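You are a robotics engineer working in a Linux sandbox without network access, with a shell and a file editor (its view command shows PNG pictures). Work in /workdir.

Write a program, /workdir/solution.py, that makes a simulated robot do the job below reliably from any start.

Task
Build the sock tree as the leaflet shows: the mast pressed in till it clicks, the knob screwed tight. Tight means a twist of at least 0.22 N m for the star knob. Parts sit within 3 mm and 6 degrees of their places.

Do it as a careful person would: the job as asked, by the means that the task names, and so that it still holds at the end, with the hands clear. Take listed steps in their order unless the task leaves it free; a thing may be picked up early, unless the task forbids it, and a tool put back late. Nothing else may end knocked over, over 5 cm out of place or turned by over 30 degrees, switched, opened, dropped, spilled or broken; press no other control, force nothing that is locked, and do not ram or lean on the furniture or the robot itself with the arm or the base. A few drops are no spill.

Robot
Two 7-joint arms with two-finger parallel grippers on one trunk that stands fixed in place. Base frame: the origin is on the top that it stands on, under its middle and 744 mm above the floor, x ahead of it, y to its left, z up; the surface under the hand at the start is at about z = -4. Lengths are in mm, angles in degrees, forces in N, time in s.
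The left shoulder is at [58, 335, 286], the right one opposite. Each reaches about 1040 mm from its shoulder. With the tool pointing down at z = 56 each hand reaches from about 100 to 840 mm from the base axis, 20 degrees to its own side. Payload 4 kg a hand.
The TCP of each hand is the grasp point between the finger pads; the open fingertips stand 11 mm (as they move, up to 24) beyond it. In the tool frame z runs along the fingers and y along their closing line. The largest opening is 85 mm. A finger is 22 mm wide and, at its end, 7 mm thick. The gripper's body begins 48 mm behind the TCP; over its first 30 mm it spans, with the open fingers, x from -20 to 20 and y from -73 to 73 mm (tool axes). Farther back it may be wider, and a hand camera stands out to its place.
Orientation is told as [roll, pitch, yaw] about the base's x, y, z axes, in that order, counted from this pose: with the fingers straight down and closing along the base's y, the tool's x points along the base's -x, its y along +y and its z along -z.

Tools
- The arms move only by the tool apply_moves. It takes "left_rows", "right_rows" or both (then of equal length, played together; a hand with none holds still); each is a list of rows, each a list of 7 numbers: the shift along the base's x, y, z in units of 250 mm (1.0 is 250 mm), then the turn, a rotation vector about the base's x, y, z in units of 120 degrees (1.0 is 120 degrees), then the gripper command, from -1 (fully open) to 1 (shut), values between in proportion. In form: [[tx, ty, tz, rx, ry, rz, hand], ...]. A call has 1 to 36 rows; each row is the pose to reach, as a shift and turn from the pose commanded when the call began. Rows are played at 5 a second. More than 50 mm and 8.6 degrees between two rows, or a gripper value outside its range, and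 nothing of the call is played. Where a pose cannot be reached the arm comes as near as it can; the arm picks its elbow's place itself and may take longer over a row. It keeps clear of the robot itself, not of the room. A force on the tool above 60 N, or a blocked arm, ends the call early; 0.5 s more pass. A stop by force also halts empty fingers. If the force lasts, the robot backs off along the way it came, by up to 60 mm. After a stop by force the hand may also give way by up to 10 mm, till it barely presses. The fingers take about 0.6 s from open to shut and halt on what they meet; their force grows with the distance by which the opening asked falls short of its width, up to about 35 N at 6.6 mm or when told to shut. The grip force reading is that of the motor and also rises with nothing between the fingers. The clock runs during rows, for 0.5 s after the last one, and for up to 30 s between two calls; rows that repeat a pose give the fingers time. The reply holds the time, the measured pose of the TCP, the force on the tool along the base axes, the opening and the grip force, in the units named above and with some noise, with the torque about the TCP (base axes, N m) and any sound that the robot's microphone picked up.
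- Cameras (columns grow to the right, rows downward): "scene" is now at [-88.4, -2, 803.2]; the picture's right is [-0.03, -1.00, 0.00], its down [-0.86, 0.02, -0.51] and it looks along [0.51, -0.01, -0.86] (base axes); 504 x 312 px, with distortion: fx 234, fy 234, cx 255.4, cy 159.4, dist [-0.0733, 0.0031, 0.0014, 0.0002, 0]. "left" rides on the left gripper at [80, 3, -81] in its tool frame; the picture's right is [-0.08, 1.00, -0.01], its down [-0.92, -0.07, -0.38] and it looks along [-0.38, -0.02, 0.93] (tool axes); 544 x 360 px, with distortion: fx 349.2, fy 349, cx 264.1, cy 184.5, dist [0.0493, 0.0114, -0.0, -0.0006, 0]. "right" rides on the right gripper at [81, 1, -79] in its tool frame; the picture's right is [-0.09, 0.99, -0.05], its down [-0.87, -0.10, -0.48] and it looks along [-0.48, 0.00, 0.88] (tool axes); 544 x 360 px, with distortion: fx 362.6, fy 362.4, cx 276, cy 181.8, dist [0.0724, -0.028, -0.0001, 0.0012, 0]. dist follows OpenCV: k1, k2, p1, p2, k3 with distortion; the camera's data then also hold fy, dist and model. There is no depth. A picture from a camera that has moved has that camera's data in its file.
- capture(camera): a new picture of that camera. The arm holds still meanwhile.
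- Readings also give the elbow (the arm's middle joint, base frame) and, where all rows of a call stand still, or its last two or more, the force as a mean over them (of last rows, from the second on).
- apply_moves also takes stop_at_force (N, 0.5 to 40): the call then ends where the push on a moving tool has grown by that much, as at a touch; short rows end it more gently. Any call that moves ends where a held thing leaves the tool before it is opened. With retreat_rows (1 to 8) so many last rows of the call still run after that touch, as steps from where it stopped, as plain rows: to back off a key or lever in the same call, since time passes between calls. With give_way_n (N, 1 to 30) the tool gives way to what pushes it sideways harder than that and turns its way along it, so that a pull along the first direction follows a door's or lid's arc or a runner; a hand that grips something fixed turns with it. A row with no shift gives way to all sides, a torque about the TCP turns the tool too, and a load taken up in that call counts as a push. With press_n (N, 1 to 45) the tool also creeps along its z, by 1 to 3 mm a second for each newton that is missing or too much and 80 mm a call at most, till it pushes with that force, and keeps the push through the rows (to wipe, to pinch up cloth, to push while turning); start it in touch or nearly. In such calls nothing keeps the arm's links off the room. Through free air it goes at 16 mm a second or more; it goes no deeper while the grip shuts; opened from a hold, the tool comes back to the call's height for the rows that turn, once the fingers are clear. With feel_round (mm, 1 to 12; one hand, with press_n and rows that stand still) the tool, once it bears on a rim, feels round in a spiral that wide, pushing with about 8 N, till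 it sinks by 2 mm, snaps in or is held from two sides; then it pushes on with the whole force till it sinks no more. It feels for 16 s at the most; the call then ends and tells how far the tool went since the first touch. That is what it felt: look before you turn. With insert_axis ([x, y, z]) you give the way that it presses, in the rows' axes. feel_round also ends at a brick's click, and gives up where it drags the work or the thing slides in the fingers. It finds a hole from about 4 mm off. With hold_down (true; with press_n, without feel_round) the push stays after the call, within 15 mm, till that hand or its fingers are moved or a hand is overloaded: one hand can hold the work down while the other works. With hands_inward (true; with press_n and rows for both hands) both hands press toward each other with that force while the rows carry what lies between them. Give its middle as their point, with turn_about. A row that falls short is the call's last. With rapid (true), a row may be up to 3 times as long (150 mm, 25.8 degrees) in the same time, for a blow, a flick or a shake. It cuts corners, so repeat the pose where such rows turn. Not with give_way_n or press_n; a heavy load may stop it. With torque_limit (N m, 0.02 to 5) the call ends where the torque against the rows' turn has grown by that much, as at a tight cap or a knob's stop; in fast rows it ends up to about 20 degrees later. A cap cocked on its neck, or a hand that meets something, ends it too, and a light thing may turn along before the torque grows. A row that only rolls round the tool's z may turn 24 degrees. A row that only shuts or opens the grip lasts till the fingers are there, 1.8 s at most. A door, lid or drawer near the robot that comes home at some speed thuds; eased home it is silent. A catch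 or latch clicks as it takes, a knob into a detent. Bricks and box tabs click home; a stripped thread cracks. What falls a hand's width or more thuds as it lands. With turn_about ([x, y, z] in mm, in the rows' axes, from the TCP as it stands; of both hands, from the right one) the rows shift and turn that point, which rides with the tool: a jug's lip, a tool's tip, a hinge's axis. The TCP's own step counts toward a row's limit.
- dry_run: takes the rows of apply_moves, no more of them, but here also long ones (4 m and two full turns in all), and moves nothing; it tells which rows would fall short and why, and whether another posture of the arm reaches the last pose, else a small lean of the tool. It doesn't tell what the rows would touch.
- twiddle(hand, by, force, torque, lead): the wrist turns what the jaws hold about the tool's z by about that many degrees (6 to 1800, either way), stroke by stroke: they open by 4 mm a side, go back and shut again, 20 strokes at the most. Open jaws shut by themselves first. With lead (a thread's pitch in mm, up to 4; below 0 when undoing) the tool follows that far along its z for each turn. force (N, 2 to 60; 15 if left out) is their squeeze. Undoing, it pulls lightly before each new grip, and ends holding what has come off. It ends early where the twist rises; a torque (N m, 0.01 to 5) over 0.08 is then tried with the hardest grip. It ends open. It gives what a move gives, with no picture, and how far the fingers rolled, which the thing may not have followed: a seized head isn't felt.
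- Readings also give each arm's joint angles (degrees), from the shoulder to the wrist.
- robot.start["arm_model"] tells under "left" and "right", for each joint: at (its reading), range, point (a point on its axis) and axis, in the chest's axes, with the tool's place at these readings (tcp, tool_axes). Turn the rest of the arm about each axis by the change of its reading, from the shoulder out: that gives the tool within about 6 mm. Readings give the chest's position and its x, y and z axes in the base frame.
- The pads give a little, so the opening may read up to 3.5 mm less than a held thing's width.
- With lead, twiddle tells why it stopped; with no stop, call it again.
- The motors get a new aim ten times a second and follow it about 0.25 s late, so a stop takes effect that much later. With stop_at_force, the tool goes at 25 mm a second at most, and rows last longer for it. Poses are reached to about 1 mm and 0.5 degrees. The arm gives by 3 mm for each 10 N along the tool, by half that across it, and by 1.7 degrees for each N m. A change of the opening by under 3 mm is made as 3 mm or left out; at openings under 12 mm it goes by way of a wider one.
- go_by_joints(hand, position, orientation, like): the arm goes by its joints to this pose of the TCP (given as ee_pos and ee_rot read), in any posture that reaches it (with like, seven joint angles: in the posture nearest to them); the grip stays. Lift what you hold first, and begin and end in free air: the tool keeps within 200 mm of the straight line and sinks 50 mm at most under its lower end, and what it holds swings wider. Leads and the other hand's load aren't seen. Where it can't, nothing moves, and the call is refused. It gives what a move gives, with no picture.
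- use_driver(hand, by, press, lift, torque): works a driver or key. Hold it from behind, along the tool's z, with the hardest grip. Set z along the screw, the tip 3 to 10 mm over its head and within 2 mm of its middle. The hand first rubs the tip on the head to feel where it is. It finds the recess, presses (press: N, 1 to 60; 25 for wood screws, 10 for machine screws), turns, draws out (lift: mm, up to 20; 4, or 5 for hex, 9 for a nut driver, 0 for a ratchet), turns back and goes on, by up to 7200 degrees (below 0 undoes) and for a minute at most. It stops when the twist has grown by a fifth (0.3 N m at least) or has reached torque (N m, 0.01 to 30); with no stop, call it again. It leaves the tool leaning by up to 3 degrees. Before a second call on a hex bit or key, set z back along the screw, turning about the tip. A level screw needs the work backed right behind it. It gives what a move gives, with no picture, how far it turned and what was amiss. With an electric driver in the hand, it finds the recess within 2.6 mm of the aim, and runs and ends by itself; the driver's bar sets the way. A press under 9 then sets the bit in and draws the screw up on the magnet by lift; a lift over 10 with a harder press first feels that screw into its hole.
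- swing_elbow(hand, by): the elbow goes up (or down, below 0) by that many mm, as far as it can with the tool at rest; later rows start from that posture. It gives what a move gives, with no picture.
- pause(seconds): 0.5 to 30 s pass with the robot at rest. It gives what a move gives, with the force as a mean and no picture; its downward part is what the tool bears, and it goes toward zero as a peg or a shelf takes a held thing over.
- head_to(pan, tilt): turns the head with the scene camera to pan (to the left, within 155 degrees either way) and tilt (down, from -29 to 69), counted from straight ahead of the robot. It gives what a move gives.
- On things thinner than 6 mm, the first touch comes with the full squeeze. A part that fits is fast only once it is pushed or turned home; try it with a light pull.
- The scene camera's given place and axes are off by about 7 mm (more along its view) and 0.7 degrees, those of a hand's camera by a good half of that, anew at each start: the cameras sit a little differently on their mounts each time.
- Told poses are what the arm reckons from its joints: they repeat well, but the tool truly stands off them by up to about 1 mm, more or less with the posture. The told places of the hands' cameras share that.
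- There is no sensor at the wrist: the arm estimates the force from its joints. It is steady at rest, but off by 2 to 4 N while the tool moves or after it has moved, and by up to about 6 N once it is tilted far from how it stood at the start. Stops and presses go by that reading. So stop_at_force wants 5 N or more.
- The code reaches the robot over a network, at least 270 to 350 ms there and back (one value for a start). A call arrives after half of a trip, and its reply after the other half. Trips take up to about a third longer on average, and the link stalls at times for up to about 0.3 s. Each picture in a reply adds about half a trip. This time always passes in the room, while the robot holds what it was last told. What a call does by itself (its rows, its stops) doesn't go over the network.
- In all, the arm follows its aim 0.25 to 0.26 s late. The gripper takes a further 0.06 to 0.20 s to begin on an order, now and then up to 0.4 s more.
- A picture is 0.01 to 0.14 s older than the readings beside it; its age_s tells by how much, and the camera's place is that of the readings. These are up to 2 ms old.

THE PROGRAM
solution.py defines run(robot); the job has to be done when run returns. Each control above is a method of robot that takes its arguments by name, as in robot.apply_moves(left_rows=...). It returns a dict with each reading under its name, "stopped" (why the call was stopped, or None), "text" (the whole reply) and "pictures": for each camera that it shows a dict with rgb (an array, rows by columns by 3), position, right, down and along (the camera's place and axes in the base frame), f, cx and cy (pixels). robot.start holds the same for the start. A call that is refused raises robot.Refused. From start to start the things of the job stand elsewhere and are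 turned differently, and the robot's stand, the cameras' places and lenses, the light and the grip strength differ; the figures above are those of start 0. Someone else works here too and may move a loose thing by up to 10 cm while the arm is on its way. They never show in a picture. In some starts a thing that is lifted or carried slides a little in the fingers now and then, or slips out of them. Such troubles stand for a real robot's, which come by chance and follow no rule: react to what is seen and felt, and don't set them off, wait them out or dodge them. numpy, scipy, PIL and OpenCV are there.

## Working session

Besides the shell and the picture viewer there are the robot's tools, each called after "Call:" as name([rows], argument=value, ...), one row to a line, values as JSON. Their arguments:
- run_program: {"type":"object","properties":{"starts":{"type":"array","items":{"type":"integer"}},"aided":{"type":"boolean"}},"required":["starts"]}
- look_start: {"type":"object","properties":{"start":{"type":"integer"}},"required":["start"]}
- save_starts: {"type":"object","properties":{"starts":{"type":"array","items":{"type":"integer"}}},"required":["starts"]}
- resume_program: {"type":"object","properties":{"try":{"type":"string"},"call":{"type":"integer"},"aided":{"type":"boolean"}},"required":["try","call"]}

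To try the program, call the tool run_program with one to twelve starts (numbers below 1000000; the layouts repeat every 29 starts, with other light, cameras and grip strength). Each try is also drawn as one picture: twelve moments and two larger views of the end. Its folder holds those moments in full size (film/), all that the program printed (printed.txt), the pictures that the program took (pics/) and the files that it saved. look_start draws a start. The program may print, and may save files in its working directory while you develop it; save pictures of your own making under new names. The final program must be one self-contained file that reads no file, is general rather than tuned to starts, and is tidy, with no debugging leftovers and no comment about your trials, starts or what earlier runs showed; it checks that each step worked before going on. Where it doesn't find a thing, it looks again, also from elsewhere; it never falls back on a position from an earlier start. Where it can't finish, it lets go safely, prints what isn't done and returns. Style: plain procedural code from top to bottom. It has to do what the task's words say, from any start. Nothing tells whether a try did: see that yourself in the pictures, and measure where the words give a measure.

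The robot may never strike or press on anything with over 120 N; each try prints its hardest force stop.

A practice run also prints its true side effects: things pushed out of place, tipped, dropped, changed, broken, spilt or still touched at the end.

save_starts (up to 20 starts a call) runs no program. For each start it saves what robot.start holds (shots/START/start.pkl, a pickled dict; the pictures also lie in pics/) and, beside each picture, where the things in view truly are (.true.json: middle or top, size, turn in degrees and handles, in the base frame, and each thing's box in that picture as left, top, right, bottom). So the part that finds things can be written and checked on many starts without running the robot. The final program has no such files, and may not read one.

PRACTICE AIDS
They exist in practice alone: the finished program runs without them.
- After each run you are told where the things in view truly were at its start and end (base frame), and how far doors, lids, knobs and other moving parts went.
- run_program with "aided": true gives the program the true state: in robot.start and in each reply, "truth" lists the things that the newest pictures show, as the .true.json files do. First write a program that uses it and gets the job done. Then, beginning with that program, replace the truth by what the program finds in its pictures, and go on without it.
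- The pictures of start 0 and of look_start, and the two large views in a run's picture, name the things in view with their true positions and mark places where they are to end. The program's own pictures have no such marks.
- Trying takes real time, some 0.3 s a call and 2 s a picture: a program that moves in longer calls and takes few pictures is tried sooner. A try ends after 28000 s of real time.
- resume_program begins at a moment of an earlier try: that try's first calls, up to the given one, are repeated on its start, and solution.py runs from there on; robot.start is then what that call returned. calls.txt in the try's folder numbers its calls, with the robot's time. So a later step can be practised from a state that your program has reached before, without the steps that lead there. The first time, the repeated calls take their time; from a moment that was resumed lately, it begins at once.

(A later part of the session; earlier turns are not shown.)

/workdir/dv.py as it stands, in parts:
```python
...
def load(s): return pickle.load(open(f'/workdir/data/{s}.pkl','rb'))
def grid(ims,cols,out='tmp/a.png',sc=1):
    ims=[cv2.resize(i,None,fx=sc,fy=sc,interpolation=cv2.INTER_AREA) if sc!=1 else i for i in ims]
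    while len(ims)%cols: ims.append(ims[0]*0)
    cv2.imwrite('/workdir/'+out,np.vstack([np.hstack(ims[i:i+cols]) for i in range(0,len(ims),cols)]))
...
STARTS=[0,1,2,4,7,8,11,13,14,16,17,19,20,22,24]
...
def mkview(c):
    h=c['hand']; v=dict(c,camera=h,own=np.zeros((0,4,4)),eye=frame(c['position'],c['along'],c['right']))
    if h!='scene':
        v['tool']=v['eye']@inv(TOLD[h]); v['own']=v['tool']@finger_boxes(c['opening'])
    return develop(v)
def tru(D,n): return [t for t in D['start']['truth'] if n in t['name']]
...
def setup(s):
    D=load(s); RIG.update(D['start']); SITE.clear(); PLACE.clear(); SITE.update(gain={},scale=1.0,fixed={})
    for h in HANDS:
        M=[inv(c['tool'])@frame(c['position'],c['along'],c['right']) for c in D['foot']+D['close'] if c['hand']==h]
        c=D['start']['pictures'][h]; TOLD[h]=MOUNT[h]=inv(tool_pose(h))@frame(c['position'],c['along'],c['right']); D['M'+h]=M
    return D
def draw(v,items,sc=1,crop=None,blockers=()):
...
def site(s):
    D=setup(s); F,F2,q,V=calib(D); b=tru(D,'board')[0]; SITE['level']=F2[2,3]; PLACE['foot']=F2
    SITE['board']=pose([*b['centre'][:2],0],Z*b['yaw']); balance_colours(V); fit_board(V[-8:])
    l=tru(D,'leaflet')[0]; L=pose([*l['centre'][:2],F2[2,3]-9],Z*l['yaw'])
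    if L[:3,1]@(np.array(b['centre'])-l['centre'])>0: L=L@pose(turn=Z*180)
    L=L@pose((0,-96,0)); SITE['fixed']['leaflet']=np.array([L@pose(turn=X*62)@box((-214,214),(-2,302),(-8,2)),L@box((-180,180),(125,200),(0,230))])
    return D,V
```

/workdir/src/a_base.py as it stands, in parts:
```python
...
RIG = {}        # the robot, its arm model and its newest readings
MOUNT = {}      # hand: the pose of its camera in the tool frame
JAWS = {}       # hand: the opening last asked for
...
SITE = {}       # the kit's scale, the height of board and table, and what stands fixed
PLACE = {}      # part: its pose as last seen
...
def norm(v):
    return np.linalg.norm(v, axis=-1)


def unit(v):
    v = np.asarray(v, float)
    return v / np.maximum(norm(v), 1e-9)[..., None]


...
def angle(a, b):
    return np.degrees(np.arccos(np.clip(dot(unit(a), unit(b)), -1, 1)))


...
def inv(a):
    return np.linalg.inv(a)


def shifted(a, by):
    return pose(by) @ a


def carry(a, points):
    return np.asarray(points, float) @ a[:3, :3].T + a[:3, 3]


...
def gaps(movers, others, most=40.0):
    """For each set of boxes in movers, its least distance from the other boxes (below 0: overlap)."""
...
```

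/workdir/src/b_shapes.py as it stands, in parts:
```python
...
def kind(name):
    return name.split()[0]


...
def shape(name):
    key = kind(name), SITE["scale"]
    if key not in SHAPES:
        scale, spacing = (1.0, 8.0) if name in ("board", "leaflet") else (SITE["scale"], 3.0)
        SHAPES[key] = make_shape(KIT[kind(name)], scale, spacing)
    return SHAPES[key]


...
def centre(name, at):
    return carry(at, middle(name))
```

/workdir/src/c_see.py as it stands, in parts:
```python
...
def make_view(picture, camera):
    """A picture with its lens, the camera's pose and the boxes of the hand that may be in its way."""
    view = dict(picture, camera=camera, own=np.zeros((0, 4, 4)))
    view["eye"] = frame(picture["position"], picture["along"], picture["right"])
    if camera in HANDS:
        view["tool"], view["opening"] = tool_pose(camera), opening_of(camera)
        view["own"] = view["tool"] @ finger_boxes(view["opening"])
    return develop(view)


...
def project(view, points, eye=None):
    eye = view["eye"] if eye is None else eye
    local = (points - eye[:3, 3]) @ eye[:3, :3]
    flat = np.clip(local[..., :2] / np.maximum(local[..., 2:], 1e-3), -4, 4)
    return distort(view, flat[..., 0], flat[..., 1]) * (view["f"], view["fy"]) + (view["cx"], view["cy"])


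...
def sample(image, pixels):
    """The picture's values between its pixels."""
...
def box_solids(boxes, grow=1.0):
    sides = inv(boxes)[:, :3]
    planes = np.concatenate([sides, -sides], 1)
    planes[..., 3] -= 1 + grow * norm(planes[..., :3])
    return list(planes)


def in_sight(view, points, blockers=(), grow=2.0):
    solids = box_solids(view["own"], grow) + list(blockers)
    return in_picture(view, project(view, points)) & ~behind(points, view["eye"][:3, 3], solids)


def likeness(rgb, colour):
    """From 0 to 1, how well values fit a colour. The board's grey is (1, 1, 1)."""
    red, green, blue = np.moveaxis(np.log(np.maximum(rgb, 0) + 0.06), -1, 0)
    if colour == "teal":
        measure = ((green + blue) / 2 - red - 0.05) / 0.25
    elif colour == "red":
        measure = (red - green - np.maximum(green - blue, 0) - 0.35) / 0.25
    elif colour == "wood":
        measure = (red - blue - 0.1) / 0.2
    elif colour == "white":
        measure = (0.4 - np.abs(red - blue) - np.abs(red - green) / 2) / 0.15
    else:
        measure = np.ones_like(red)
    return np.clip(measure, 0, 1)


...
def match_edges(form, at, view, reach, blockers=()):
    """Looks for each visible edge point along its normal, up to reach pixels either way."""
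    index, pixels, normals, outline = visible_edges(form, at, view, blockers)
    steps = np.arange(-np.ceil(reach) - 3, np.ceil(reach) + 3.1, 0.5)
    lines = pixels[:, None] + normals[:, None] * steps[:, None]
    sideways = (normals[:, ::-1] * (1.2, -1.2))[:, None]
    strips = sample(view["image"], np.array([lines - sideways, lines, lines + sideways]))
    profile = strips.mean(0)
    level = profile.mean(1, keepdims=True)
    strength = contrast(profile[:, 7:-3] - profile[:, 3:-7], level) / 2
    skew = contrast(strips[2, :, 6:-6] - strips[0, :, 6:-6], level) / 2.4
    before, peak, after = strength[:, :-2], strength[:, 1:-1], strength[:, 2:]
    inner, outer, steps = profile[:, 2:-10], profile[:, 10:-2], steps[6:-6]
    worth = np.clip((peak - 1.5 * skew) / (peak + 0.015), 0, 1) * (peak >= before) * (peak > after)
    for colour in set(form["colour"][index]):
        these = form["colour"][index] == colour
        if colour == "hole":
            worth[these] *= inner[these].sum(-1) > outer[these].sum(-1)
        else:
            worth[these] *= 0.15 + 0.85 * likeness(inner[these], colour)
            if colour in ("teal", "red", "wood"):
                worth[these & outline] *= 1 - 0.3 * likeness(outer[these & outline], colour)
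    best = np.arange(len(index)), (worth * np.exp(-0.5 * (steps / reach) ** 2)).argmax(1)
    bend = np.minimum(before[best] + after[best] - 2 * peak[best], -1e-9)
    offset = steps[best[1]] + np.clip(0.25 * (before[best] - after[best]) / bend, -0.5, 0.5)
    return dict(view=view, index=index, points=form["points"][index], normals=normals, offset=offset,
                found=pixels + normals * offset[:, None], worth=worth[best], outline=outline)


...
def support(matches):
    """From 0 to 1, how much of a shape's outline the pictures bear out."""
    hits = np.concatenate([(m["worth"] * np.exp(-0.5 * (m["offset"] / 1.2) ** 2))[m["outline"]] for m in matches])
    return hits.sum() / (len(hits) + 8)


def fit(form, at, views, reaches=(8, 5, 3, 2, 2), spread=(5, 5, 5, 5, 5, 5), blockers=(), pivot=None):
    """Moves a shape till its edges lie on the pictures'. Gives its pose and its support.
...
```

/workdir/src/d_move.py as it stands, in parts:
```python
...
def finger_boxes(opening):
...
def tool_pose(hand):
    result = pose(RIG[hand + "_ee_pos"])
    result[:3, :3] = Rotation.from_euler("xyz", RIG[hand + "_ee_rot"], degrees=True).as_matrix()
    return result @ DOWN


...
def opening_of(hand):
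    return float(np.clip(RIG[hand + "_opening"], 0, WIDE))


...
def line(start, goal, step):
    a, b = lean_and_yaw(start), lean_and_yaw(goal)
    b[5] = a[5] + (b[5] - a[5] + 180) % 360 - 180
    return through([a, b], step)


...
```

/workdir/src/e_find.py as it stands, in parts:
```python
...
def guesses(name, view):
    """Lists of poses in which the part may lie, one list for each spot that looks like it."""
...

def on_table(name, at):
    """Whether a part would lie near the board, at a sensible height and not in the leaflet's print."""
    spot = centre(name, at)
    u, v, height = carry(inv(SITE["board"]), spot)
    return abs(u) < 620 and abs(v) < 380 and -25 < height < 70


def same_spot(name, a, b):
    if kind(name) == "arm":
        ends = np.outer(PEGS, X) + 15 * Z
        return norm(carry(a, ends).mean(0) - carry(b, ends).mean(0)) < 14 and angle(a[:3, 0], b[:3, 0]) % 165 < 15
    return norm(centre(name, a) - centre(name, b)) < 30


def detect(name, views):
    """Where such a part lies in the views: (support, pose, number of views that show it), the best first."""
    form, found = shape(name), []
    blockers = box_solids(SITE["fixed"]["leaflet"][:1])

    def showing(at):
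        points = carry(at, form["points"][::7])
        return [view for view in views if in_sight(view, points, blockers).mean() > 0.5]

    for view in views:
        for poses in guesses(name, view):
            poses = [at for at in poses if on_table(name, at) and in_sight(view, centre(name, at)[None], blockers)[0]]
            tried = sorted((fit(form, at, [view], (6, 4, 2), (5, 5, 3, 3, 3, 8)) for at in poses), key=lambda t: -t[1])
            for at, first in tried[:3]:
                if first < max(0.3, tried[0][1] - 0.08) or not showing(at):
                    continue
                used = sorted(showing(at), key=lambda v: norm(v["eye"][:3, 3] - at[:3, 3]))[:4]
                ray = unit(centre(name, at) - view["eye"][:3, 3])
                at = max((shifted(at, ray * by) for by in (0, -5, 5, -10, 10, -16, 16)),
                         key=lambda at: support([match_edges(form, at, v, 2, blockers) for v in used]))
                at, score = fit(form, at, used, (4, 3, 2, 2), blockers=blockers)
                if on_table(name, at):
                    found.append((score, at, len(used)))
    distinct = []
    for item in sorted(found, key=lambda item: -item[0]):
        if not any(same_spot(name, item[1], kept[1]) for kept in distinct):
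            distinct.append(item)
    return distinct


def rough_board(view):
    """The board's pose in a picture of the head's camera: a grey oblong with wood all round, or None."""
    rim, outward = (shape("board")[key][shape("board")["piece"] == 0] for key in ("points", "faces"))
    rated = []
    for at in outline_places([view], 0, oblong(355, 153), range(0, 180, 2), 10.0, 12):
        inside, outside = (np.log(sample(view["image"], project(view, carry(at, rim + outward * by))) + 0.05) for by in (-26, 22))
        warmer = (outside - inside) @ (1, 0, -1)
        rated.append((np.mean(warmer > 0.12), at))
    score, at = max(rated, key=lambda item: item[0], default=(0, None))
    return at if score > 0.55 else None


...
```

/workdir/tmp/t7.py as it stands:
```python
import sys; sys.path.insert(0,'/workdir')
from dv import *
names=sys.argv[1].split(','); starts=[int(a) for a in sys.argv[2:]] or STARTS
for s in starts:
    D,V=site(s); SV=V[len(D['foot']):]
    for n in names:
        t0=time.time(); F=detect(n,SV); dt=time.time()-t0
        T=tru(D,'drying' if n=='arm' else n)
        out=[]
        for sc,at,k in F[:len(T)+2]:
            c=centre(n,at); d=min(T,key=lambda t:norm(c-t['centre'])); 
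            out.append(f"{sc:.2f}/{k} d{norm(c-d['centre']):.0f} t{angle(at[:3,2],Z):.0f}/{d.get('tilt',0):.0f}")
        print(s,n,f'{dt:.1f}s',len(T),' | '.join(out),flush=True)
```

```bash
cd /workdir && cat > tmp/t8.py <<'EOF'
import sys; sys.path.insert(0,'/workdir')
from dv import *
import pickle
ims=[]
for s in STARTS:
    D,V=site(s); SV=V[len(D['foot']):]
    C=[mkview(c) for c in D['close']]
    pickle.dump((D['start'],V,len(D['foot']),C,dict(SITE),dict(MOUNT),dict(PLACE)),open(f'/workdir/data/site{s}.pkl','wb'))
    t=tru(D,'knob')[0]; c=np.array(t['centre'],float)
    for v in [v for v in SV if in_sight(v,c[None])[0]][:1]+[v for v in C if v['of']['name']==t['name']][:1]:
        p=project(v,c); ims.append(cv2.resize(cv2.getRectSubPix(np.clip(v['image'][:,:,::-1]*128,0,255).astype(np.uint8),(80,80),tuple(p)),None,fx=2,fy=2))
        rgb=sample(v['image'],p[None])[0]; r,g,b=np.log(rgb+.06)
        print(s,np.round(rgb*100),round(r-g,2),round(g-b,2))
grid(ims,8)
EOF
./py tmp/t8.py; du -sh data
```

```text
0 [132.  65.  79.] 0.67 -0.18
0 [138.  53.  67.] 0.9 -0.22
1 [111.  47.  36.] 0.79 0.22
1 [119.  60.  50.] 0.65 0.16
2 [143.  84. 101.] 0.51 -0.18
2 [127.  45.  62.] 0.96 -0.29
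4 [133.  49.  45.] 0.94 0.07
4 [129.  56.  54.] 0.77 0.04
7 [115.  44.  22.] 0.88 0.57
7 [97. 34. 13.] 0.94 0.75
8 [134.  48.  33.] 0.95 0.34
8 [137.  48.  33.] 0.98 0.33
11 [147.  67.  51.] 0.74 0.25
11 [125.  57.  43.] 0.73 0.24
13 [133.  53.  54.] 0.86 -0.03
13 [131.  48.  50.] 0.93 -0.03
14 [133.  76.  76.] 0.53 -0.0
14 [111.  46.  43.] 0.81 0.06
16 [127.  74.  81.] 0.5 -0.08
16 [124.  46.  54.] 0.92 -0.14
17 [145.  64.  84.] 0.77 -0.25
17 [143.  40.  63.] 1.17 -0.4
19 [160.  90.  98.] 0.55 -0.08
19 [146.  48.  54.] 1.02 -0.1
20 [145.  59.  53.] 0.83 0.1
20 [150.  62.  55.] 0.83 0.11
22 [116.  60.  54.] 0.62 0.08
22 [95. 96. 97.] -0.01 -0.01
24 [153.  63.  50.] 0.83 0.21
24 [147.  77.  68.] 0.62 0.1
1.7G	data
```

View /workdir/tmp/a.png

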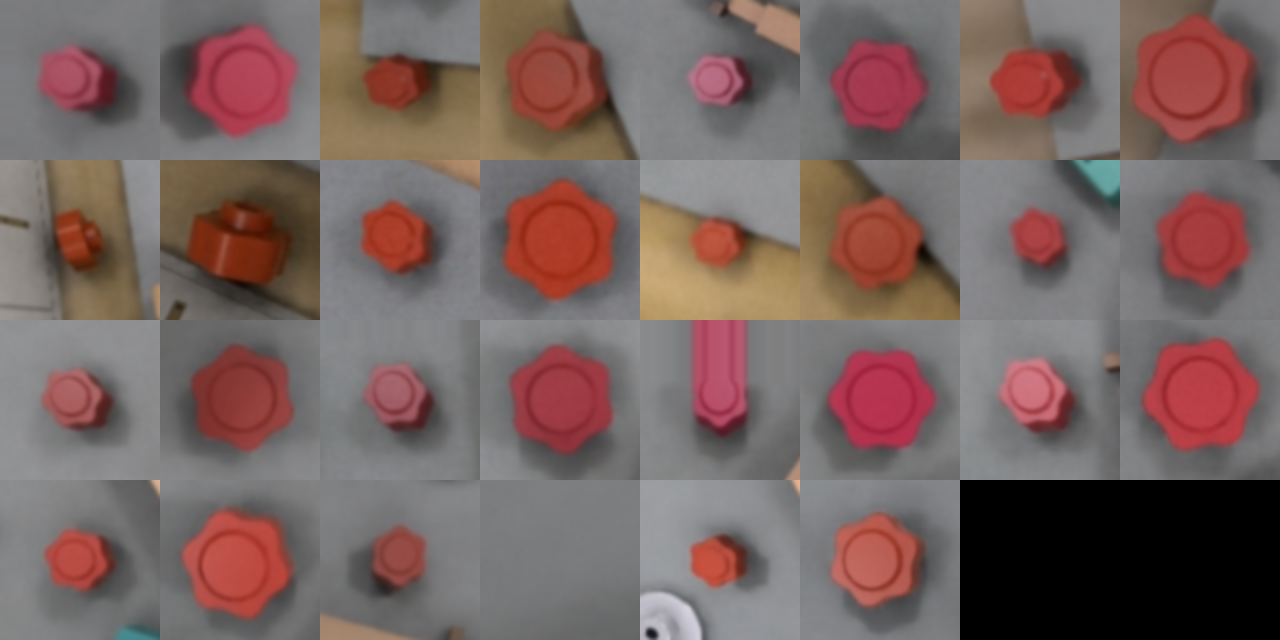

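```bash
cd /workdir && cat >> dv.py <<'EOF'
def quick(s):
    st,V,n,C,S,M,P=pickle.load(open(f'/workdir/data/site{s}.pkl','rb'))
    RIG.update(st); SITE.clear(); SITE.update(S); MOUNT.update(M); PLACE.clear(); PLACE.update(P)
    return dict(start=st),V[:n],V[n:],C
EOF
cat > tmp/t9.py <<'EOF'
import sys; sys.path.insert(0,'/workdir')
from dv import *
im=np.full((800,900,3),255,np.uint8)
def put(rgb,col):
    r,g,b=np.log(np.maximum(rgb,0)+.06).T
    for x,y in zip(r-g,g-b): cv2.circle(im,(int(450+x*350),int(500-y*350)),1,col,-1)
rng=np.random.default_rng(0)
for s in STARTS:
    D,F,SV,C=quick(s)
    for n,col,rad in (('knob',(0,0,255),7),('mast',(0,140,255),5),('hub',(160,160,0),24),('drying',(200,0,200),0),('disc',(100,100,100),18)):
        for t in tru(D,n):
            if n=='drying' and t.get('tilt',0)>20: continue
            P=np.array(t['centre'])+rng.uniform(-1,1,(12,3))*[rad,rad,rad*.3]
            for v in SV:
                put(sample(v['image'],project(v,P[in_sight(v,P)])),col)
    P=carry(SITE['board'],np.array([[u,v,-9] for u in (-380,380) for v in range(-150,151,30)]+[[u,v,-9] for v in (-170,170) for u in range(-350,351,50)]))
    for v in SV: put(sample(v['image'],project(v,P[in_sight(v,P,box_solids(SITE['fixed']['leaflet']))])),(0,160,0))
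for k in np.arange(-1.2,1.3,.2):
    cv2.line(im,(int(450+k*350),0),(int(450+k*350),800),(220,220,220) if abs(k)>.01 else (0,0,0)); cv2.line(im,(0,int(500-k*350)),(900,int(500-k*350)),(220,220,220) if abs(k)>.01 else (0,0,0))
cv2.imwrite('tmp/a.png',im)
EOF
./py tmp/t9.py
```

```text
(no output)
```

View /workdir/tmp/a.png

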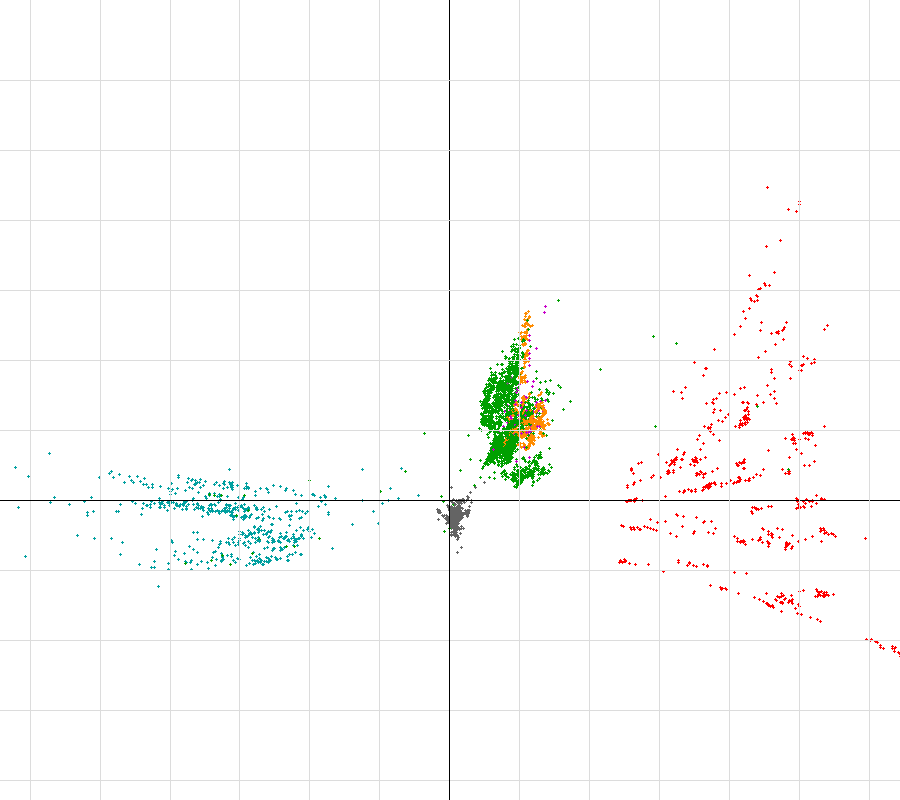

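```bash
cd /workdir && python3 - <<'EOF'
import re
p='src/c_see.py'; s=open(p).read()
s=s.replace("measure = ((green + blue) / 2 - red - 0.05) / 0.25","measure = (green - red - 0.05) / 0.25")
s=s.replace("measure = (red - green - np.maximum(green - blue, 0) - 0.35) / 0.25","measure = (red - green - 0.33) / 0.2")
s=s.replace('''    return dict(view=view, index=index, points=form["points"][index], normals=normals, offset=offset,''','''    return dict(view=view, piece=form["piece"][index], points=form["points"][index], normals=normals, offset=offset,''')
s=s.replace('''    """From 0 to 1, how much of a shape's outline the pictures bear out."""
    hits = np.concatenate([(m["worth"] * np.exp(-0.5 * (m["offset"] / 1.2) ** 2))[m["outline"]] for m in matches])
    return hits.sum() / (len(hits) + 8)
''','''    """From 0 to 1, how much of a shape's outline the pictures bear out. Small pieces count for more than their share."""
    hits = np.concatenate([(m["worth"] * np.exp(-0.5 * (m["offset"] / 1.2) ** 2))[m["outline"]] for m in matches])
    pieces = np.concatenate([m["piece"][m["outline"]] for m in matches])
    weights = 1 / np.sqrt(np.bincount(pieces)[pieces])
    return hits @ weights / (weights.sum() + 0.6)
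''')
s=s.replace('''        view["tool"], view["opening"] = tool_pose(camera), opening_of(camera)
        view["own"] = view["tool"] @ finger_boxes(view["opening"])
''','''        view["tool"] = view["eye"] @ inv(TOLD_MOUNT[camera])
        view["own"] = view["tool"] @ finger_boxes(opening_of(camera))
''')
open(p,'w').write(s)
p='src/a_base.py'; s=open(p).read()
s=s.replace("MOUNT = {}      # hand: the pose of its camera in the tool frame","TOLD_MOUNT = {} # hand: the pose of its camera in the tool frame, as the robot tells it\nMOUNT = {}      # hand: that pose as measured")
open(p,'w').write(s)
p='src/e_find.py'; s=open(p).read()
s=s.replace('''    """Whether a part would lie near the board, at a sensible height and not in the leaflet's print."""
    spot = centre(name, at)
    u, v, height = carry(inv(SITE["board"]), spot)
    return abs(u) < 620 and abs(v) < 380 and -25 < height < 70
''','''    """Whether a part could lie like this: near the board, not sunk into it and not high over it."""
    u, v, height = carry(inv(SITE["board"]) @ at, shape(name)["points"]).T
    over = height + BOARD_THICK * ((np.abs(u) > 335) | (np.abs(v) > 142))
    return abs(u.mean()) < 620 and abs(v.mean()) < 380 and over.min() > -7 and height.min() < 28
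''')
s=s.replace('''        return norm(carry(a, ends).mean(0) - carry(b, ends).mean(0)) < 14 and angle(a[:3, 0], b[:3, 0]) % 165 < 15
    return norm(centre(name, a) - centre(name, b)) < 30
''','''        return norm(carry(a, ends)[:, None] - carry(b, ends)).min(1).max() < 10
    return norm(centre(name, a) - centre(name, b)) < 30
''')
open(p,'w').write(s)
EOF
sed -i 's/D,V=site(s); SV=V\[len(D\[.foot.\]):\]/D,FV,SV,C=quick(s)/' tmp/t7.py
cat > tmp/two.sh <<'EOF'
#!/bin/bash
cd /workdir
./py $1 $2 0 1 2 4 7 8 11 > tmp/o1.txt 2>&1 &
./py $1 $2 13 14 16 17 19 20 22 24 > tmp/o2.txt 2>&1; wait; cat tmp/o1.txt tmp/o2.txt | sort -k2,2 -s
EOF
chmod +x tmp/two.sh; tmp/two.sh tmp/t7.py knob,disc,mast,arm
```

```text
0 arm 6.5s 4 0.53/4 d1 t1/0 | 0.53/4 d1 t0/0 | 0.45/4 d1 t89/90 | 0.39/2 d0 t13/12
1 arm 7.8s 4 0.61/3 d0 t1/0 | 0.56/3 d1 t86/90 | 0.47/4 d1 t83/90 | 0.32/2 d75 t3/0 | 0.32/2 d5 t92/76
2 arm 4.8s 4 0.54/3 d1 t1/1 | 0.51/3 d3 t1/0 | 0.46/2 d3 t89/90 | 0.40/2 d2 t95/90 | 0.31/4 d74 t1/1 | 0.30/4 d75 t0/0
4 arm 2.4s 4 0.54/4 d1 t90/90 | 0.48/2 d3 t12/12 | 0.43/2 d4 t90/94 | 0.34/3 d84 t9/12
7 arm 5.5s 4 0.51/3 d0 t89/90 | 0.47/2 d1 t90/91 | 0.43/3 d0 t85/90 | 0.37/4 d2 t81/90 | 0.24/4 d83 t89/90
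8 arm 5.7s 4 0.51/3 d0 t89/90 | 0.51/3 d1 t1/0 | 0.45/3 d2 t84/90 | 0.44/2 d2 t12/12
11 arm 3.6s 4 0.56/3 d1 t0/0 | 0.43/3 d2 t97/90 | 0.41/3 d1 t84/90 | 0.37/3 d2 t95/90 | 0.31/4 d73 t0/0
13 arm 5.3s 4 0.53/4 d1 t87/90 | 0.49/3 d1 t88/90 | 0.48/3 d1 t9/9
14 arm 6.4s 4 0.53/2 d1 t90/90 | 0.50/4 d1 t12/12 | 0.44/4 d2 t98/90 | 0.31/3 d6 t8/0
16 arm 4.6s 4 0.47/3 d1 t5/4 | 0.45/3 d2 t94/98 | 0.44/4 d2 t89/90 | 0.42/4 d2 t89/90 | 0.22/3 d10 t7/4
17 arm 7.3s 4 0.61/3 d1 t1/1 | 0.54/3 d1 t0/0 | 0.43/3 d2 t94/90 | 0.37/3 d4 t85/90
19 arm 4.1s 4 0.57/3 d1 t91/90 | 0.55/4 d1 t0/0 | 0.49/4 d1 t89/90 | 0.35/4 d85 t1/0 | 0.32/2 d2 t87/90
20 arm 9.2s 4 0.46/4 d2 t1/0 | 0.46/4 d2 t0/0 | 0.43/4 d1 t88/90 | 0.30/2 d2 t13/12 | 0.29/4 d33 t0/0
22 arm 4.0s 4 0.55/3 d1 t1/2 | 0.51/3 d1 t1/2 | 0.47/3 d1 t92/90 | 0.32/4 d45 t1/2 | 0.26/3 d45 t92/90
24 arm 10.5s 4 0.60/4 d1 t0/0 | 0.56/3 d1 t11/11 | 0.52/3 d1 t87/90 | 0.36/4 d82 t0/0
0 disc 2.5s 1 0.52/3 d1 t3/0
1 disc 1.2s 1 0.63/3 d0 t0/0
2 disc 1.7s 1 0.62/4 d2 t1/0
4 disc 1.5s 1 0.64/3 d1 t0/0
7 disc 2.0s 1 0.68/2 d2 t1/0
8 disc 1.3s 1 0.67/3 d1 t0/0
11 disc 1.3s 1 0.58/3 d1 t1/0
13 disc 2.6s 1 0.54/3 d1 t1/0
14 disc 2.0s 1 0.66/3 d1 t0/0 | 0.13/1 d212 t1/0
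16 disc 2.3s 1 0.64/3 d1 t0/0
17 disc 1.8s 1 0.38/4 d1 t8/18
19 disc 1.8s 1 0.61/4 d2 t0/0
20 disc 1.3s 1 0.68/3 d1 t0/0
22 disc 2.3s 1 0.53/2 d2 t0/0
24 disc 3.4s 1 0.62/4 d2 t1/0
0 knob 2.3s 1 0.49/3 d1 t0/0
1 knob 1.3s 1 0.46/2 d1 t4/8
2 knob 1.4s 1 0.50/3 d2 t1/0
4 knob 1.7s 1 0.68/3 d1 t1/0
7 knob 2.9s 1 0.45/4 d2 t92/90
8 knob 0.8s 1 0.57/2 d1 t1/0
11 knob 1.2s 1 0.38/2 d2 t2/9
13 knob 3.5s 1 0.43/4 d1 t1/0
14 knob 1.7s 1 0.54/3 d1 t2/0
16 knob 4.2s 1 0.52/4 d2 t0/0
17 knob 2.2s 1 0.57/4 d3 t0/0
19 knob 2.1s 1 0.57/3 d1 t0/0
20 knob 2.9s 1 0.57/4 d2 t1/0
22 knob 2.3s 1 0.53/3 d1 t2/0
24 knob 3.1s 1 0.55/4 d2 t0/0
0 mast 10.0s 1 0.50/4 d1 t90/90 | 0.34/3 d62 t90/90
1 mast 12.0s 1 0.55/4 d1 t90/90 | 0.45/2 d173 t79/90 | 0.43/2 d258 t102/90
2 mast 9.9s 1 0.52/3 d2 t93/93 | 0.37/3 d283 t100/93 | 0.34/4 d40 t86/93
4 mast 12.1s 1 0.58/4 d1 t90/90 | 0.36/2 d42 t90/90 | 0.34/3 d308 t93/90
7 mast 17.0s 1 0.56/4 d2 t90/90 | 0.27/4 d39 t90/90
8 mast 10.7s 1 0.55/4 d1 t90/90 | 0.37/3 d42 t90/90 | 0.27/2 d37 t90/90
11 mast 9.6s 1 0.52/4 d1 t90/90 | 0.34/3 d37 t90/90 | 0.25/4 d434 t90/90
13 mast 15.0s 1 0.52/4 d2 t90/90 | 0.38/2 d236 t91/90 | 0.34/3 d255 t97/90
14 mast 13.1s 1 0.56/4 d1 t92/92 | 0.38/3 d65 t88/92
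16 mast 11.8s 1 0.55/4 d1 t90/90 | 0.34/2 d63 t90/90 | 0.31/3 d33 t90/90
17 mast 13.9s 1 0.54/3 d1 t90/90 | 0.35/3 d40 t90/90 | 0.32/3 d362 t90/90
19 mast 11.1s 1 0.57/3 d2 t92/92 | 0.43/3 d67 t88/92
20 mast 9.8s 1 0.60/4 d1 t92/92 | 0.35/1 d735 t90/92
22 mast 12.5s 1 0.48/4 d2 t90/90 | 0.17/1 d773 t90/90
24 mast 17.8s 1 0.51/4 d1 t90/90
```

```bash
cd /workdir && python3 - <<'EOF'
p='src/e_find.py'; s=open(p).read()
s=s.replace('''def on_table(name, at):''','''def on_table(name, at, slack=7):''').replace("over.min() > -7 and height.min() < 28","over.min() > -slack and height.min() < 21 + slack")
s=s.replace("if on_table(name, at) and in_sight","if on_table(name, at, 25) and in_sight")
s=s.replace("if first < max(0.3, tried[0][1] - 0.08)","if first < max(0.25, tried[0][1] - 0.1)")
open(p,'w').write(s)
EOF
cat > tmp/t10.py <<'EOF'
import sys; sys.path.insert(0,'/workdir')
from dv import *
n=sys.argv[1]; ims=[]
for s in map(int,sys.argv[2:]):
    D,FV,SV,C=quick(s); F=detect(n,SV); T=tru(D,'drying' if n=='arm' else n)
    print(s,[f"{sc:.2f} d{min(norm(centre(n,at)-t['centre']) for t in T):.0f}" for sc,at,k in F])
    P=np.array([t['centre'] for t in T],float)
    for v in sorted(SV,key=lambda v:-in_sight(v,P).sum())[:2]:
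        ims.append(draw(v,[(shape(n),at) for sc,at,k in F[:len(T)+1]],2,(620,420)))
grid(ims,2)
EOF
./py tmp/t10.py arm 1 4 19; tmp/two.sh tmp/t7.py arm
```

```text
1 ['0.61 d0', '0.56 d1', '0.47 d1', '0.32 d75', '0.32 d5', '0.29 d73', '0.29 d65', '0.29 d60']
4 ['0.54 d1', '0.48 d3', '0.43 d4', '0.34 d84', '0.27 d86']
19 ['0.57 d1', '0.55 d1', '0.49 d1', '0.35 d85', '0.32 d2', '0.27 d85', '0.26 d85']
0 arm 8.8s 4 0.53/4 d1 t1/0 | 0.53/4 d1 t0/0 | 0.45/4 d1 t89/90 | 0.39/2 d0 t13/12
1 arm 6.3s 4 0.61/3 d0 t1/0 | 0.56/3 d1 t86/90 | 0.47/4 d1 t83/90 | 0.32/2 d75 t3/0 | 0.32/2 d5 t92/76 | 0.29/2 d73 t10/0
2 arm 5.2s 4 0.54/3 d1 t1/1 | 0.51/3 d3 t1/0 | 0.46/2 d3 t89/90 | 0.40/2 d2 t95/90 | 0.31/4 d74 t1/1 | 0.30/4 d75 t0/0
4 arm 3.9s 4 0.54/4 d1 t90/90 | 0.48/2 d3 t12/12 | 0.43/2 d4 t90/94 | 0.34/3 d84 t9/12 | 0.27/2 d86 t91/90
7 arm 6.0s 4 0.51/3 d0 t89/90 | 0.47/2 d1 t90/91 | 0.43/3 d0 t85/90 | 0.37/4 d2 t81/90 | 0.24/4 d83 t87/90 | 0.24/3 d30 t93/90
8 arm 7.1s 4 0.51/3 d0 t89/90 | 0.51/3 d1 t1/0 | 0.45/3 d2 t84/90 | 0.44/2 d2 t12/12
11 arm 6.2s 4 0.56/3 d1 t0/0 | 0.43/3 d2 t97/90 | 0.41/3 d1 t84/90 | 0.37/3 d2 t95/90 | 0.31/4 d73 t0/0
13 arm 7.5s 4 0.53/4 d1 t87/90 | 0.49/3 d1 t88/90 | 0.48/3 d1 t9/9 | 0.31/4 d1 t104/108 | 0.18/4 d74 t89/108 | 0.18/3 d83 t91/108
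14 arm 5.1s 4 0.53/2 d1 t90/90 | 0.50/4 d1 t12/12 | 0.44/4 d2 t98/90 | 0.31/3 d6 t8/0 | 0.11/3 d71 t2/0
16 arm 5.5s 4 0.47/3 d1 t5/4 | 0.45/3 d2 t94/98 | 0.44/4 d2 t89/90 | 0.42/4 d2 t89/90 | 0.22/3 d10 t7/4
17 arm 6.0s 4 0.61/3 d1 t1/1 | 0.54/3 d1 t0/0 | 0.43/3 d2 t94/90 | 0.37/3 d4 t85/90
19 arm 6.2s 4 0.57/3 d1 t91/90 | 0.55/4 d1 t0/0 | 0.49/4 d1 t89/90 | 0.35/4 d85 t1/0 | 0.32/2 d2 t87/90 | 0.27/4 d85 t89/90
20 arm 8.6s 4 0.46/4 d2 t1/0 | 0.46/4 d2 t0/0 | 0.43/4 d1 t88/90 | 0.30/2 d2 t13/12 | 0.29/4 d33 t0/0 | 0.23/2 d5 t8/12
22 arm 5.2s 4 0.55/3 d1 t1/2 | 0.51/3 d1 t1/2 | 0.47/3 d1 t92/90 | 0.37/2 d1 t103/107 | 0.32/4 d45 t1/2 | 0.26/3 d45 t92/90
24 arm 12.4s 4 0.60/4 d1 t0/0 | 0.56/3 d1 t11/11 | 0.52/3 d1 t87/90 | 0.36/4 d82 t0/0 | 0.28/3 d81 t93/90 | 0.25/3 d84 t87/90
```

View /workdir/tmp/a.png

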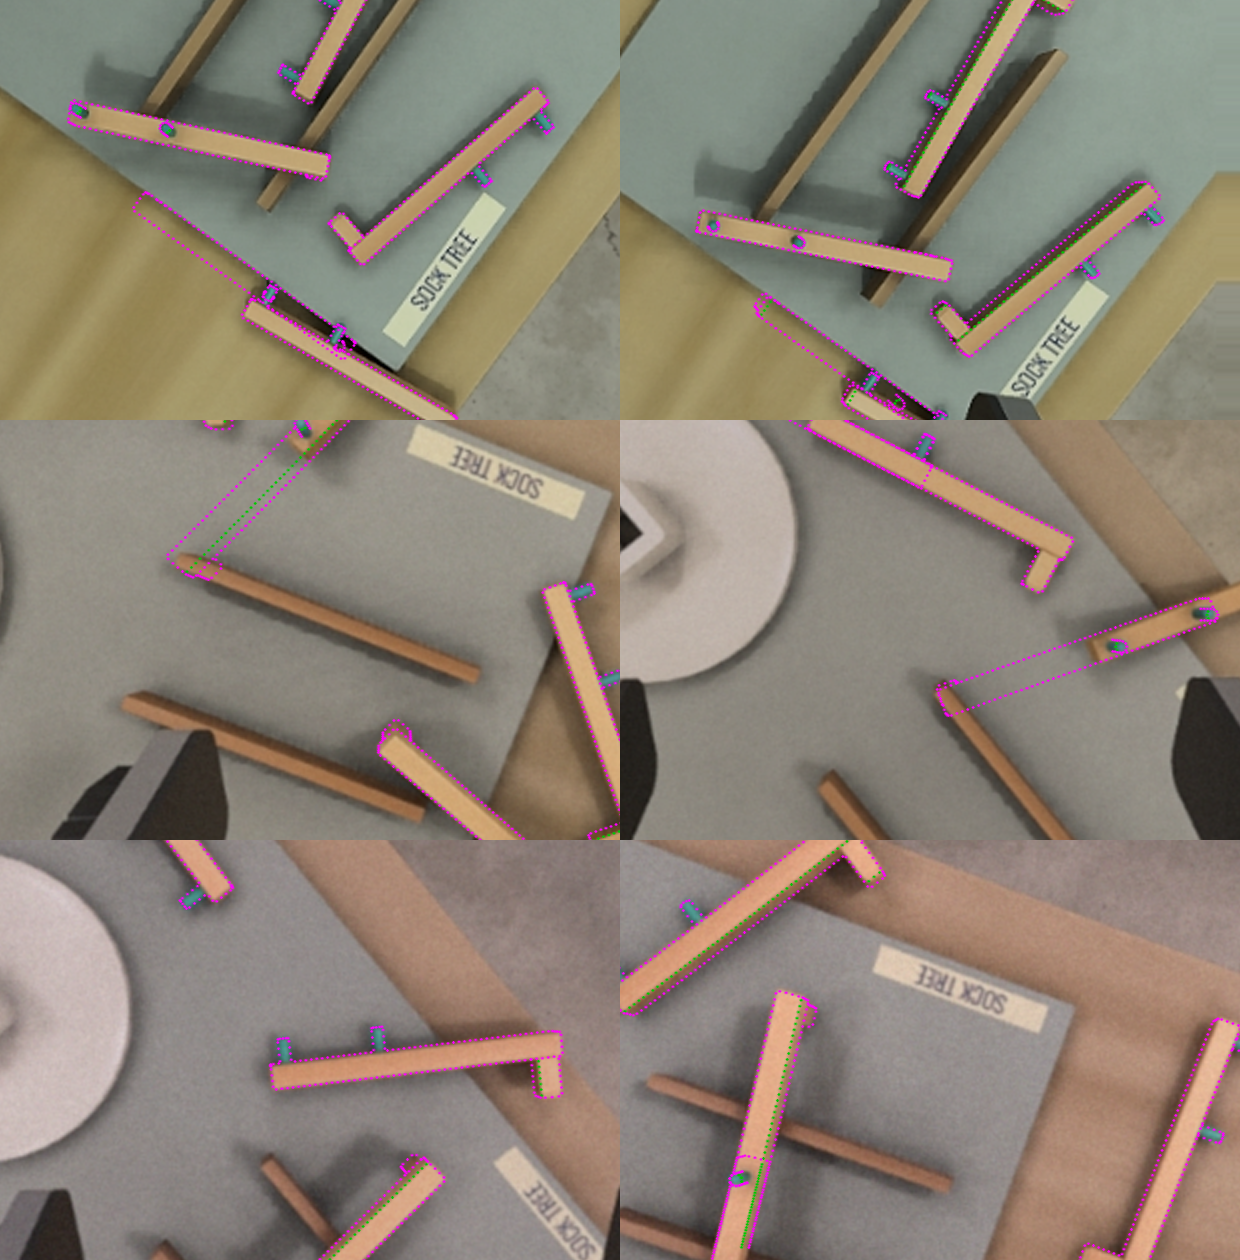

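```bash
cd /workdir && python3 - <<'EOF'
p='src/e_find.py'; s=open(p).read()
a=s.index('def on_table'); b=s.index('def rough_board')
s=s[:a]+'''def plausible(name, at):
    """From 0 to 1, whether a part could lie like this: near the board, not sunk into it and not high over it."""
    u, v, height = carry(inv(SITE["board"]) @ at, shape(name)["points"]).T
    sunk = -np.min(height + BOARD_THICK * ((np.abs(u) > 335) | (np.abs(v) > 142)))
    amiss = max(sunk - 3, height.min() - 25, 0)
    return (abs(u.mean()) < 620 and abs(v.mean()) < 380) / (1 + (amiss / 11) ** 2)


def same_spot(name, a, b):
    """Whether two poses can only be two readings of one part."""
    pegs = np.outer(PEGS, X) + 18 * Z
    if kind(name) == "arm" and norm((carry(a, pegs)[:, None] - carry(b, pegs))[..., :2]).min(1).max() < 15:
        return True
    boxes = shape(name)["boxes"]
    return gaps((a @ boxes[:1])[None], b @ boxes[:1])[0] < -5


def showing(name, at, views):
    """The views that show most of a part, the nearest first."""
    points = carry(at, shape(name)["points"][::7])
    return sorted((view for view in views if in_sight(view, points).mean() > 0.5),
                  key=lambda view: norm(view["eye"][:3, 3] - points.mean(0)))


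def detect(name, views):
    """Where such a part lies in the views: (support, pose), the best first."""
    form, found = shape(name), []
    for view in views:
        for poses in guesses(name, view):
            poses = [at for at in poses if plausible(name, at) > 0.15 and in_sight(view, centre(name, at)[None])[0]]
            tried = sorted((fit(form, at, [view], (6, 4, 2), (5, 5, 3, 3, 3, 8)) for at in poses), key=lambda t: -t[1])
            for at, first in tried[:3]:
                used = showing(name, at, views)[:4]
                if first < max(0.25, tried[0][1] - 0.1) or not used:
                    continue
                ray = unit(centre(name, at) - view["eye"][:3, 3])
                at = max((shifted(at, ray * by) for by in (0, -5, 5, -10, 10, -16, 16)),
                         key=lambda at: support([match_edges(form, at, v, 2) for v in used]))
                at, score = fit(form, at, used, (4, 3, 2, 2))
                found.append((score * plausible(name, at), at))
    distinct = []
    for score, at in sorted(found, key=lambda item: -item[0]):
        if score > 0.2 and not any(same_spot(name, at, kept) for _, kept in distinct):
            distinct.append((score, at))
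    return distinct


'''+s[b:]
open(p,'w').write(s)
p='src/c_see.py'; s=open(p).read()
s=s.replace('''    solids = box_solids(view["own"], grow) + list(blockers)
''','''    solids = box_solids(np.concatenate([view["own"], SITE["screens"]]), grow) + list(blockers)
''')
open(p,'w').write(s)
s=open('dv.py').read()
s=s.replace("SITE.update(S); MOUNT","SITE.update(S); SITE['screens']=SITE['fixed']['leaflet'][:1]; MOUNT").replace("SITE.update(gain={},scale=1.0,fixed={})","SITE.update(gain={},scale=1.0,fixed={},screens=np.zeros((0,4,4)))")
open('dv.py','w').write(s)
EOF
sed -i 's/for sc,at,k in/for sc,at in/g; s/{sc:.2f}\/{k}/{sc:.2f}/' tmp/t7.py tmp/t10.py; tmp/two.sh tmp/t7.py arm,disc
```

```text
0 arm 7.8s 4 0.53 d1 t1/0 | 0.53 d1 t0/0 | 0.45 d1 t89/90 | 0.39 d0 t13/12
1 arm 5.5s 4 0.61 d0 t1/0 | 0.56 d1 t86/90 | 0.47 d1 t83/90 | 0.32 d75 t3/0
2 arm 6.8s 4 0.54 d1 t1/1 | 0.51 d3 t1/0 | 0.46 d3 t89/90 | 0.40 d2 t95/90
4 arm 3.5s 4 0.54 d1 t90/90 | 0.48 d3 t12/12 | 0.43 d4 t90/94 | 0.34 d84 t9/12
7 arm 5.9s 4 0.51 d0 t89/90 | 0.43 d0 t85/90 | 0.42 d1 t90/91 | 0.37 d2 t81/90
8 arm 3.8s 4 0.51 d0 t89/90 | 0.51 d1 t1/0 | 0.45 d2 t84/90 | 0.44 d2 t12/12
11 arm 2.6s 4 0.56 d1 t0/0 | 0.43 d2 t97/90 | 0.41 d1 t84/90 | 0.37 d2 t95/90
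13 arm 7.6s 4 0.53 d1 t87/90 | 0.49 d1 t88/90 | 0.48 d1 t9/9 | 0.31 d1 t104/108
14 arm 7.5s 4 0.53 d1 t90/90 | 0.50 d1 t12/12 | 0.44 d2 t98/90 | 0.27 d6 t8/0
16 arm 4.6s 4 0.47 d1 t5/4 | 0.44 d2 t89/90 | 0.44 d2 t94/98 | 0.42 d2 t89/90
17 arm 6.0s 4 0.61 d1 t1/1 | 0.54 d1 t0/0 | 0.43 d2 t94/90 | 0.37 d4 t85/90
19 arm 4.5s 4 0.57 d1 t91/90 | 0.55 d1 t0/0 | 0.49 d1 t89/90 | 0.32 d2 t87/90
20 arm 5.2s 4 0.46 d2 t1/0 | 0.46 d2 t0/0 | 0.40 d1 t91/90 | 0.30 d2 t13/12
22 arm 3.2s 4 0.55 d1 t1/2 | 0.51 d1 t1/2 | 0.47 d1 t92/90 | 0.37 d1 t103/107
24 arm 4.1s 4 0.60 d1 t0/0 | 0.56 d1 t11/11 | 0.52 d1 t87/90 | 0.37 d3 t94/90
0 disc 2.1s 1 0.52 d1 t3/0
1 disc 1.8s 1 0.63 d0 t0/0
2 disc 2.8s 1 0.62 d2 t1/0 | 0.23 d335 t178/0
4 disc 1.5s 1 0.64 d1 t0/0
7 disc 1.4s 1 0.68 d2 t1/0
8 disc 1.4s 1 0.67 d1 t0/0 | 0.21 d317 t179/0
11 disc 1.0s 1 0.58 d1 t1/0 | 0.25 d279 t179/0
13 disc 2.4s 1 0.54 d1 t1/0
14 disc 1.7s 1 0.66 d1 t0/0 | 0.23 d309 t179/0
16 disc 2.8s 1 0.64 d1 t0/0 | 0.21 d284 t179/0
17 disc 1.9s 1 0.38 d1 t8/18 | 0.33 d7 t8/18
19 disc 1.4s 1 0.61 d2 t0/0
20 disc 1.0s 1 0.68 d1 t0/0 | 0.23 d306 t179/0
22 disc 0.8s 1 0.53 d2 t0/0
24 disc 1.2s 1 0.62 d2 t1/0
```

```bash
cd /workdir && cat > tmp/t11.py <<'EOF'
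import sys; sys.path.insert(0,'/workdir')
from dv import *
names=sys.argv[1].split(','); starts=[int(a) for a in sys.argv[2:]] or STARTS
for s in starts:
    D,FV,SV,C=quick(s)
    for n in names:
        out=[]; t0=time.time()
        for t in tru(D,'drying' if n=='arm' else n):
            V=[v for v in C if v['of']['centre']==t['centre']]
            F=[f for f in detect(n,V) if norm(centre(n,f[1])-t['centre'])<95]
            if not F: out.append(f'none/{len(V)}'); continue
            sc,at=min(F,key=lambda f:norm(centre(n,f[1])-t['centre'])) if n=='arm' else F[0]
            out.append(f"{sc:.2f} {(centre(n,at)-t['centre']).round().astype(int)} t{angle(at[:3,2],Z):.0f}/{t.get('tilt',0):.0f}")
        print(s,n,f'{time.time()-t0:.0f}s',' | '.join(out),flush=True)
EOF
tmp/two.sh tmp/t11.py hub,knob,disc,mast,arm | awk '{ if ($2=="arm") print; else printf "%s ;; ", $0 }'
```

```text
0 arm 6s 0.61 [ 0  1 -1] t13/12 | 0.66 [ 0  0 -1] t0/0 | 0.54 [0 1 0] t93/90 | 0.65 [-1  0  0] t1/0
1 arm 4s 0.70 [0 1 0] t1/0 | 0.60 [ 0  1 -1] t89/90 | 0.48 [0 1 0] t76/76 | 0.58 [-1  1  0] t92/90
2 arm 4s 0.46 [0 0 0] t91/90 | 0.53 [-1  0  1] t89/90 | 0.67 [ 0 -1  0] t1/1 | 0.67 [-1 -1  0] t2/0
4 arm 4s 0.41 [ 0  1 -1] t91/94 | 0.65 [-1  2 -1] t12/12 | 0.56 [-1  1  1] t90/90 | 0.55 [-80 -26  16] t12/12
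7 arm 7s 0.47 [0 0 0] t87/90 | 0.54 [-1  0  0] t89/90 | 0.54 [ 0  0 -1] t88/90 | 0.43 [ 0  0 -1] t93/91
8 arm 4s 0.54 [0 0 0] t13/12 | 0.66 [ 0 -1 -1] t2/0 | 0.49 [0 0 0] t87/90 | 0.58 [0 0 0] t92/90
11 arm 4s 0.53 [0 0 0] t88/90 | 0.66 [0 0 0] t1/0 | 0.52 [0 0 1] t90/90 | 0.44 [0 1 1] t91/90
13 arm 2s 0.47 [1 0 0] t86/90 | 0.30 [ 1 -1  1] t90/90 | 0.66 [ 0 -1  0] t9/9 | 0.32 [ 2 -1 -3] t88/108
14 arm 3s 0.32 [ 1 -1  7] t7/0 | 0.56 [ 0 -1  0] t89/90 | 0.62 [-1 -1  0] t12/12 | 0.56 [ 0 -1  0] t92/90
16 arm 7s 0.50 [0 1 0] t89/90 | 0.46 [-1  1  0] t93/90 | 0.60 [0 0 0] t5/4 | 0.48 [-1  0  0] t96/98
17 arm 6s 0.63 [-1  0 -1] t2/1 | 0.46 [-1  0 -1] t90/90 | 0.63 [-1  1  1] t2/0 | 0.43 [ 0  1 -1] t86/90
19 arm 3s 0.44 [ 0  0 -1] t88/90 | 0.64 [1 0 0] t2/0 | 0.59 [0 0 1] t89/90 | 0.51 [0 1 0] t87/90
20 arm 10s 0.42 [-1  0  0] t92/90 | 0.62 [ 0 -1 -1] t1/0 | 0.56 [ 0  0 -1] t13/12 | 0.58 [-1  0 -1] t2/0
22 arm 6s 0.51 [ 0  0 -1] t91/90 | 0.59 [-1  1  0] t1/2 | 0.47 [0 1 0] t105/107 | 0.61 [ 0  1 -1] t1/2
24 arm 8s 0.50 [ 0  0 -2] t89/90 | 0.65 [ 1  0 -2] t1/0 | 0.60 [1 1 0] t90/90 | 0.67 [ 1  1 -3] t10/11
0 disc 0s 0.65 [0 0 0] t0/0 ;; 1 disc 1s 0.68 [0 0 0] t0/0 ;; 2 disc 0s 0.71 [0 0 0] t0/0 ;; 4 disc 0s 0.67 [0 0 0] t0/0 ;; 7 disc 1s 0.71 [ 0  1 -1] t1/0 ;; 8 disc 1s 0.71 [0 0 0] t0/0 ;; 11 disc 1s 0.64 [-1  0 -1] t0/0 ;; 13 disc 0s 0.60 [ 0 -1  1] t0/0 ;; 14 disc 0s 0.69 [0 0 0] t0/0 ;; 16 disc 1s 0.71 [0 0 0] t0/0 ;; 17 disc 1s 0.35 [ 1 -1  1] t6/18 ;; 19 disc 1s 0.68 [-1  1  0] t1/0 ;; 20 disc 0s 0.68 [1 1 1] t0/0 ;; 22 disc 0s 0.64 [ 0  1 -1] t0/0 ;; 24 disc 1s 0.69 [0 0 0] t0/0 ;; 0 hub 1s 0.77 [0 0 0] t0/0 ;; 1 hub 1s 0.78 [0 1 0] t2/0 ;; 2 hub 1s 0.76 [ 0 -2  0] t1/0 ;; 4 hub 1s 0.77 [0 0 1] t0/0 ;; 7 hub 1s 0.80 [ 0 -1  0] t0/0 ;; 8 hub 1s 0.77 [0 0 0] t12/12 ;; 11 hub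 1s 0.74 [0 0 0] t0/0 ;; 13 hub 1s 0.73 [ 1 -1  0] t0/0 ;; 14 hub 1s 0.79 [0 0 0] t9/9 ;; 16 hub 1s 0.76 [0 0 0] t1/0 ;; 17 hub 1s 0.82 [1 0 0] t0/0 ;; 19 hub 1s 0.72 [0 1 0] t0/0 ;; 20 hub 1s 0.77 [0 0 0] t0/0 ;; 22 hub 1s 0.76 [0 0 0] t1/0 ;; 24 hub 2s 0.77 [0 1 0] t12/12 ;; 0 knob 1s 0.69 [-1  0  0] t0/0 ;; 1 knob 1s 0.67 [0 0 0] t8/8 ;; 2 knob 1s 0.65 [ 1 -1 -1] t1/0 ;; 4 knob 1s 0.74 [-1  0  0] t0/0 ;; 7 knob 1s 0.55 [ 0 -1  1] t90/90 ;; 8 knob 1s 0.67 [0 0 0] t1/0 ;; 11 knob 1s 0.58 [-1  0 -1] t8/9 ;; 13 knob 1s 0.67 [ 0 -1 -1] t1/0 ;; 14 knob 1s 0.70 [-1  0 -1] t0/0 ;; 16 knob 1s 0.73 [0 0 0] t0/0 ;; 17 knob 1s 0.72 [ 0  0 -2] t0/0 ;; 19 knob 1s 0.69 [ 0  2 -1] t1/0 ;; 20 knob 1s 0.72 [0 0 0] t1/0 ;; 22 knob 1s none/2 ;; 24 knob 1s 0.75 [0 0 0] t0/0 ;; 0 mast 3s 0.63 [0 0 0] t90/90 ;; 1 mast 6s 0.66 [0 0 0] t90/90 ;; 2 mast 3s 0.62 [-1 -2  0] t93/93 ;; 4 mast 3s 0.67 [-1  0 -1] t90/90 ;; 7 mast 4s 0.64 [ 0 -1 -1] t90/90 ;; 8 mast 6s 0.56 [50  8  0] t90/90 ;; 11 mast 3s 0.58 [-1  0  1] t90/90 ;; 13 mast 2s 0.60 [ 0  0 -1] t90/90 ;; 14 mast 2s 0.65 [ 0 -1  0] t92/92 ;; 16 mast 3s 0.67 [ 0  0 -1] t90/90 ;; 17 mast 3s 0.66 [0 0 0] t90/90 ;; 19 mast 3s 0.62 [-51 -42   2] t88/92 ;; 20 mast 3s 0.64 [-1  0  0] t92/92 ;; 22 mast 3s 0.60 [0 0 1] t90/90 ;; 24 mast 0s none/0 ;; 
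```

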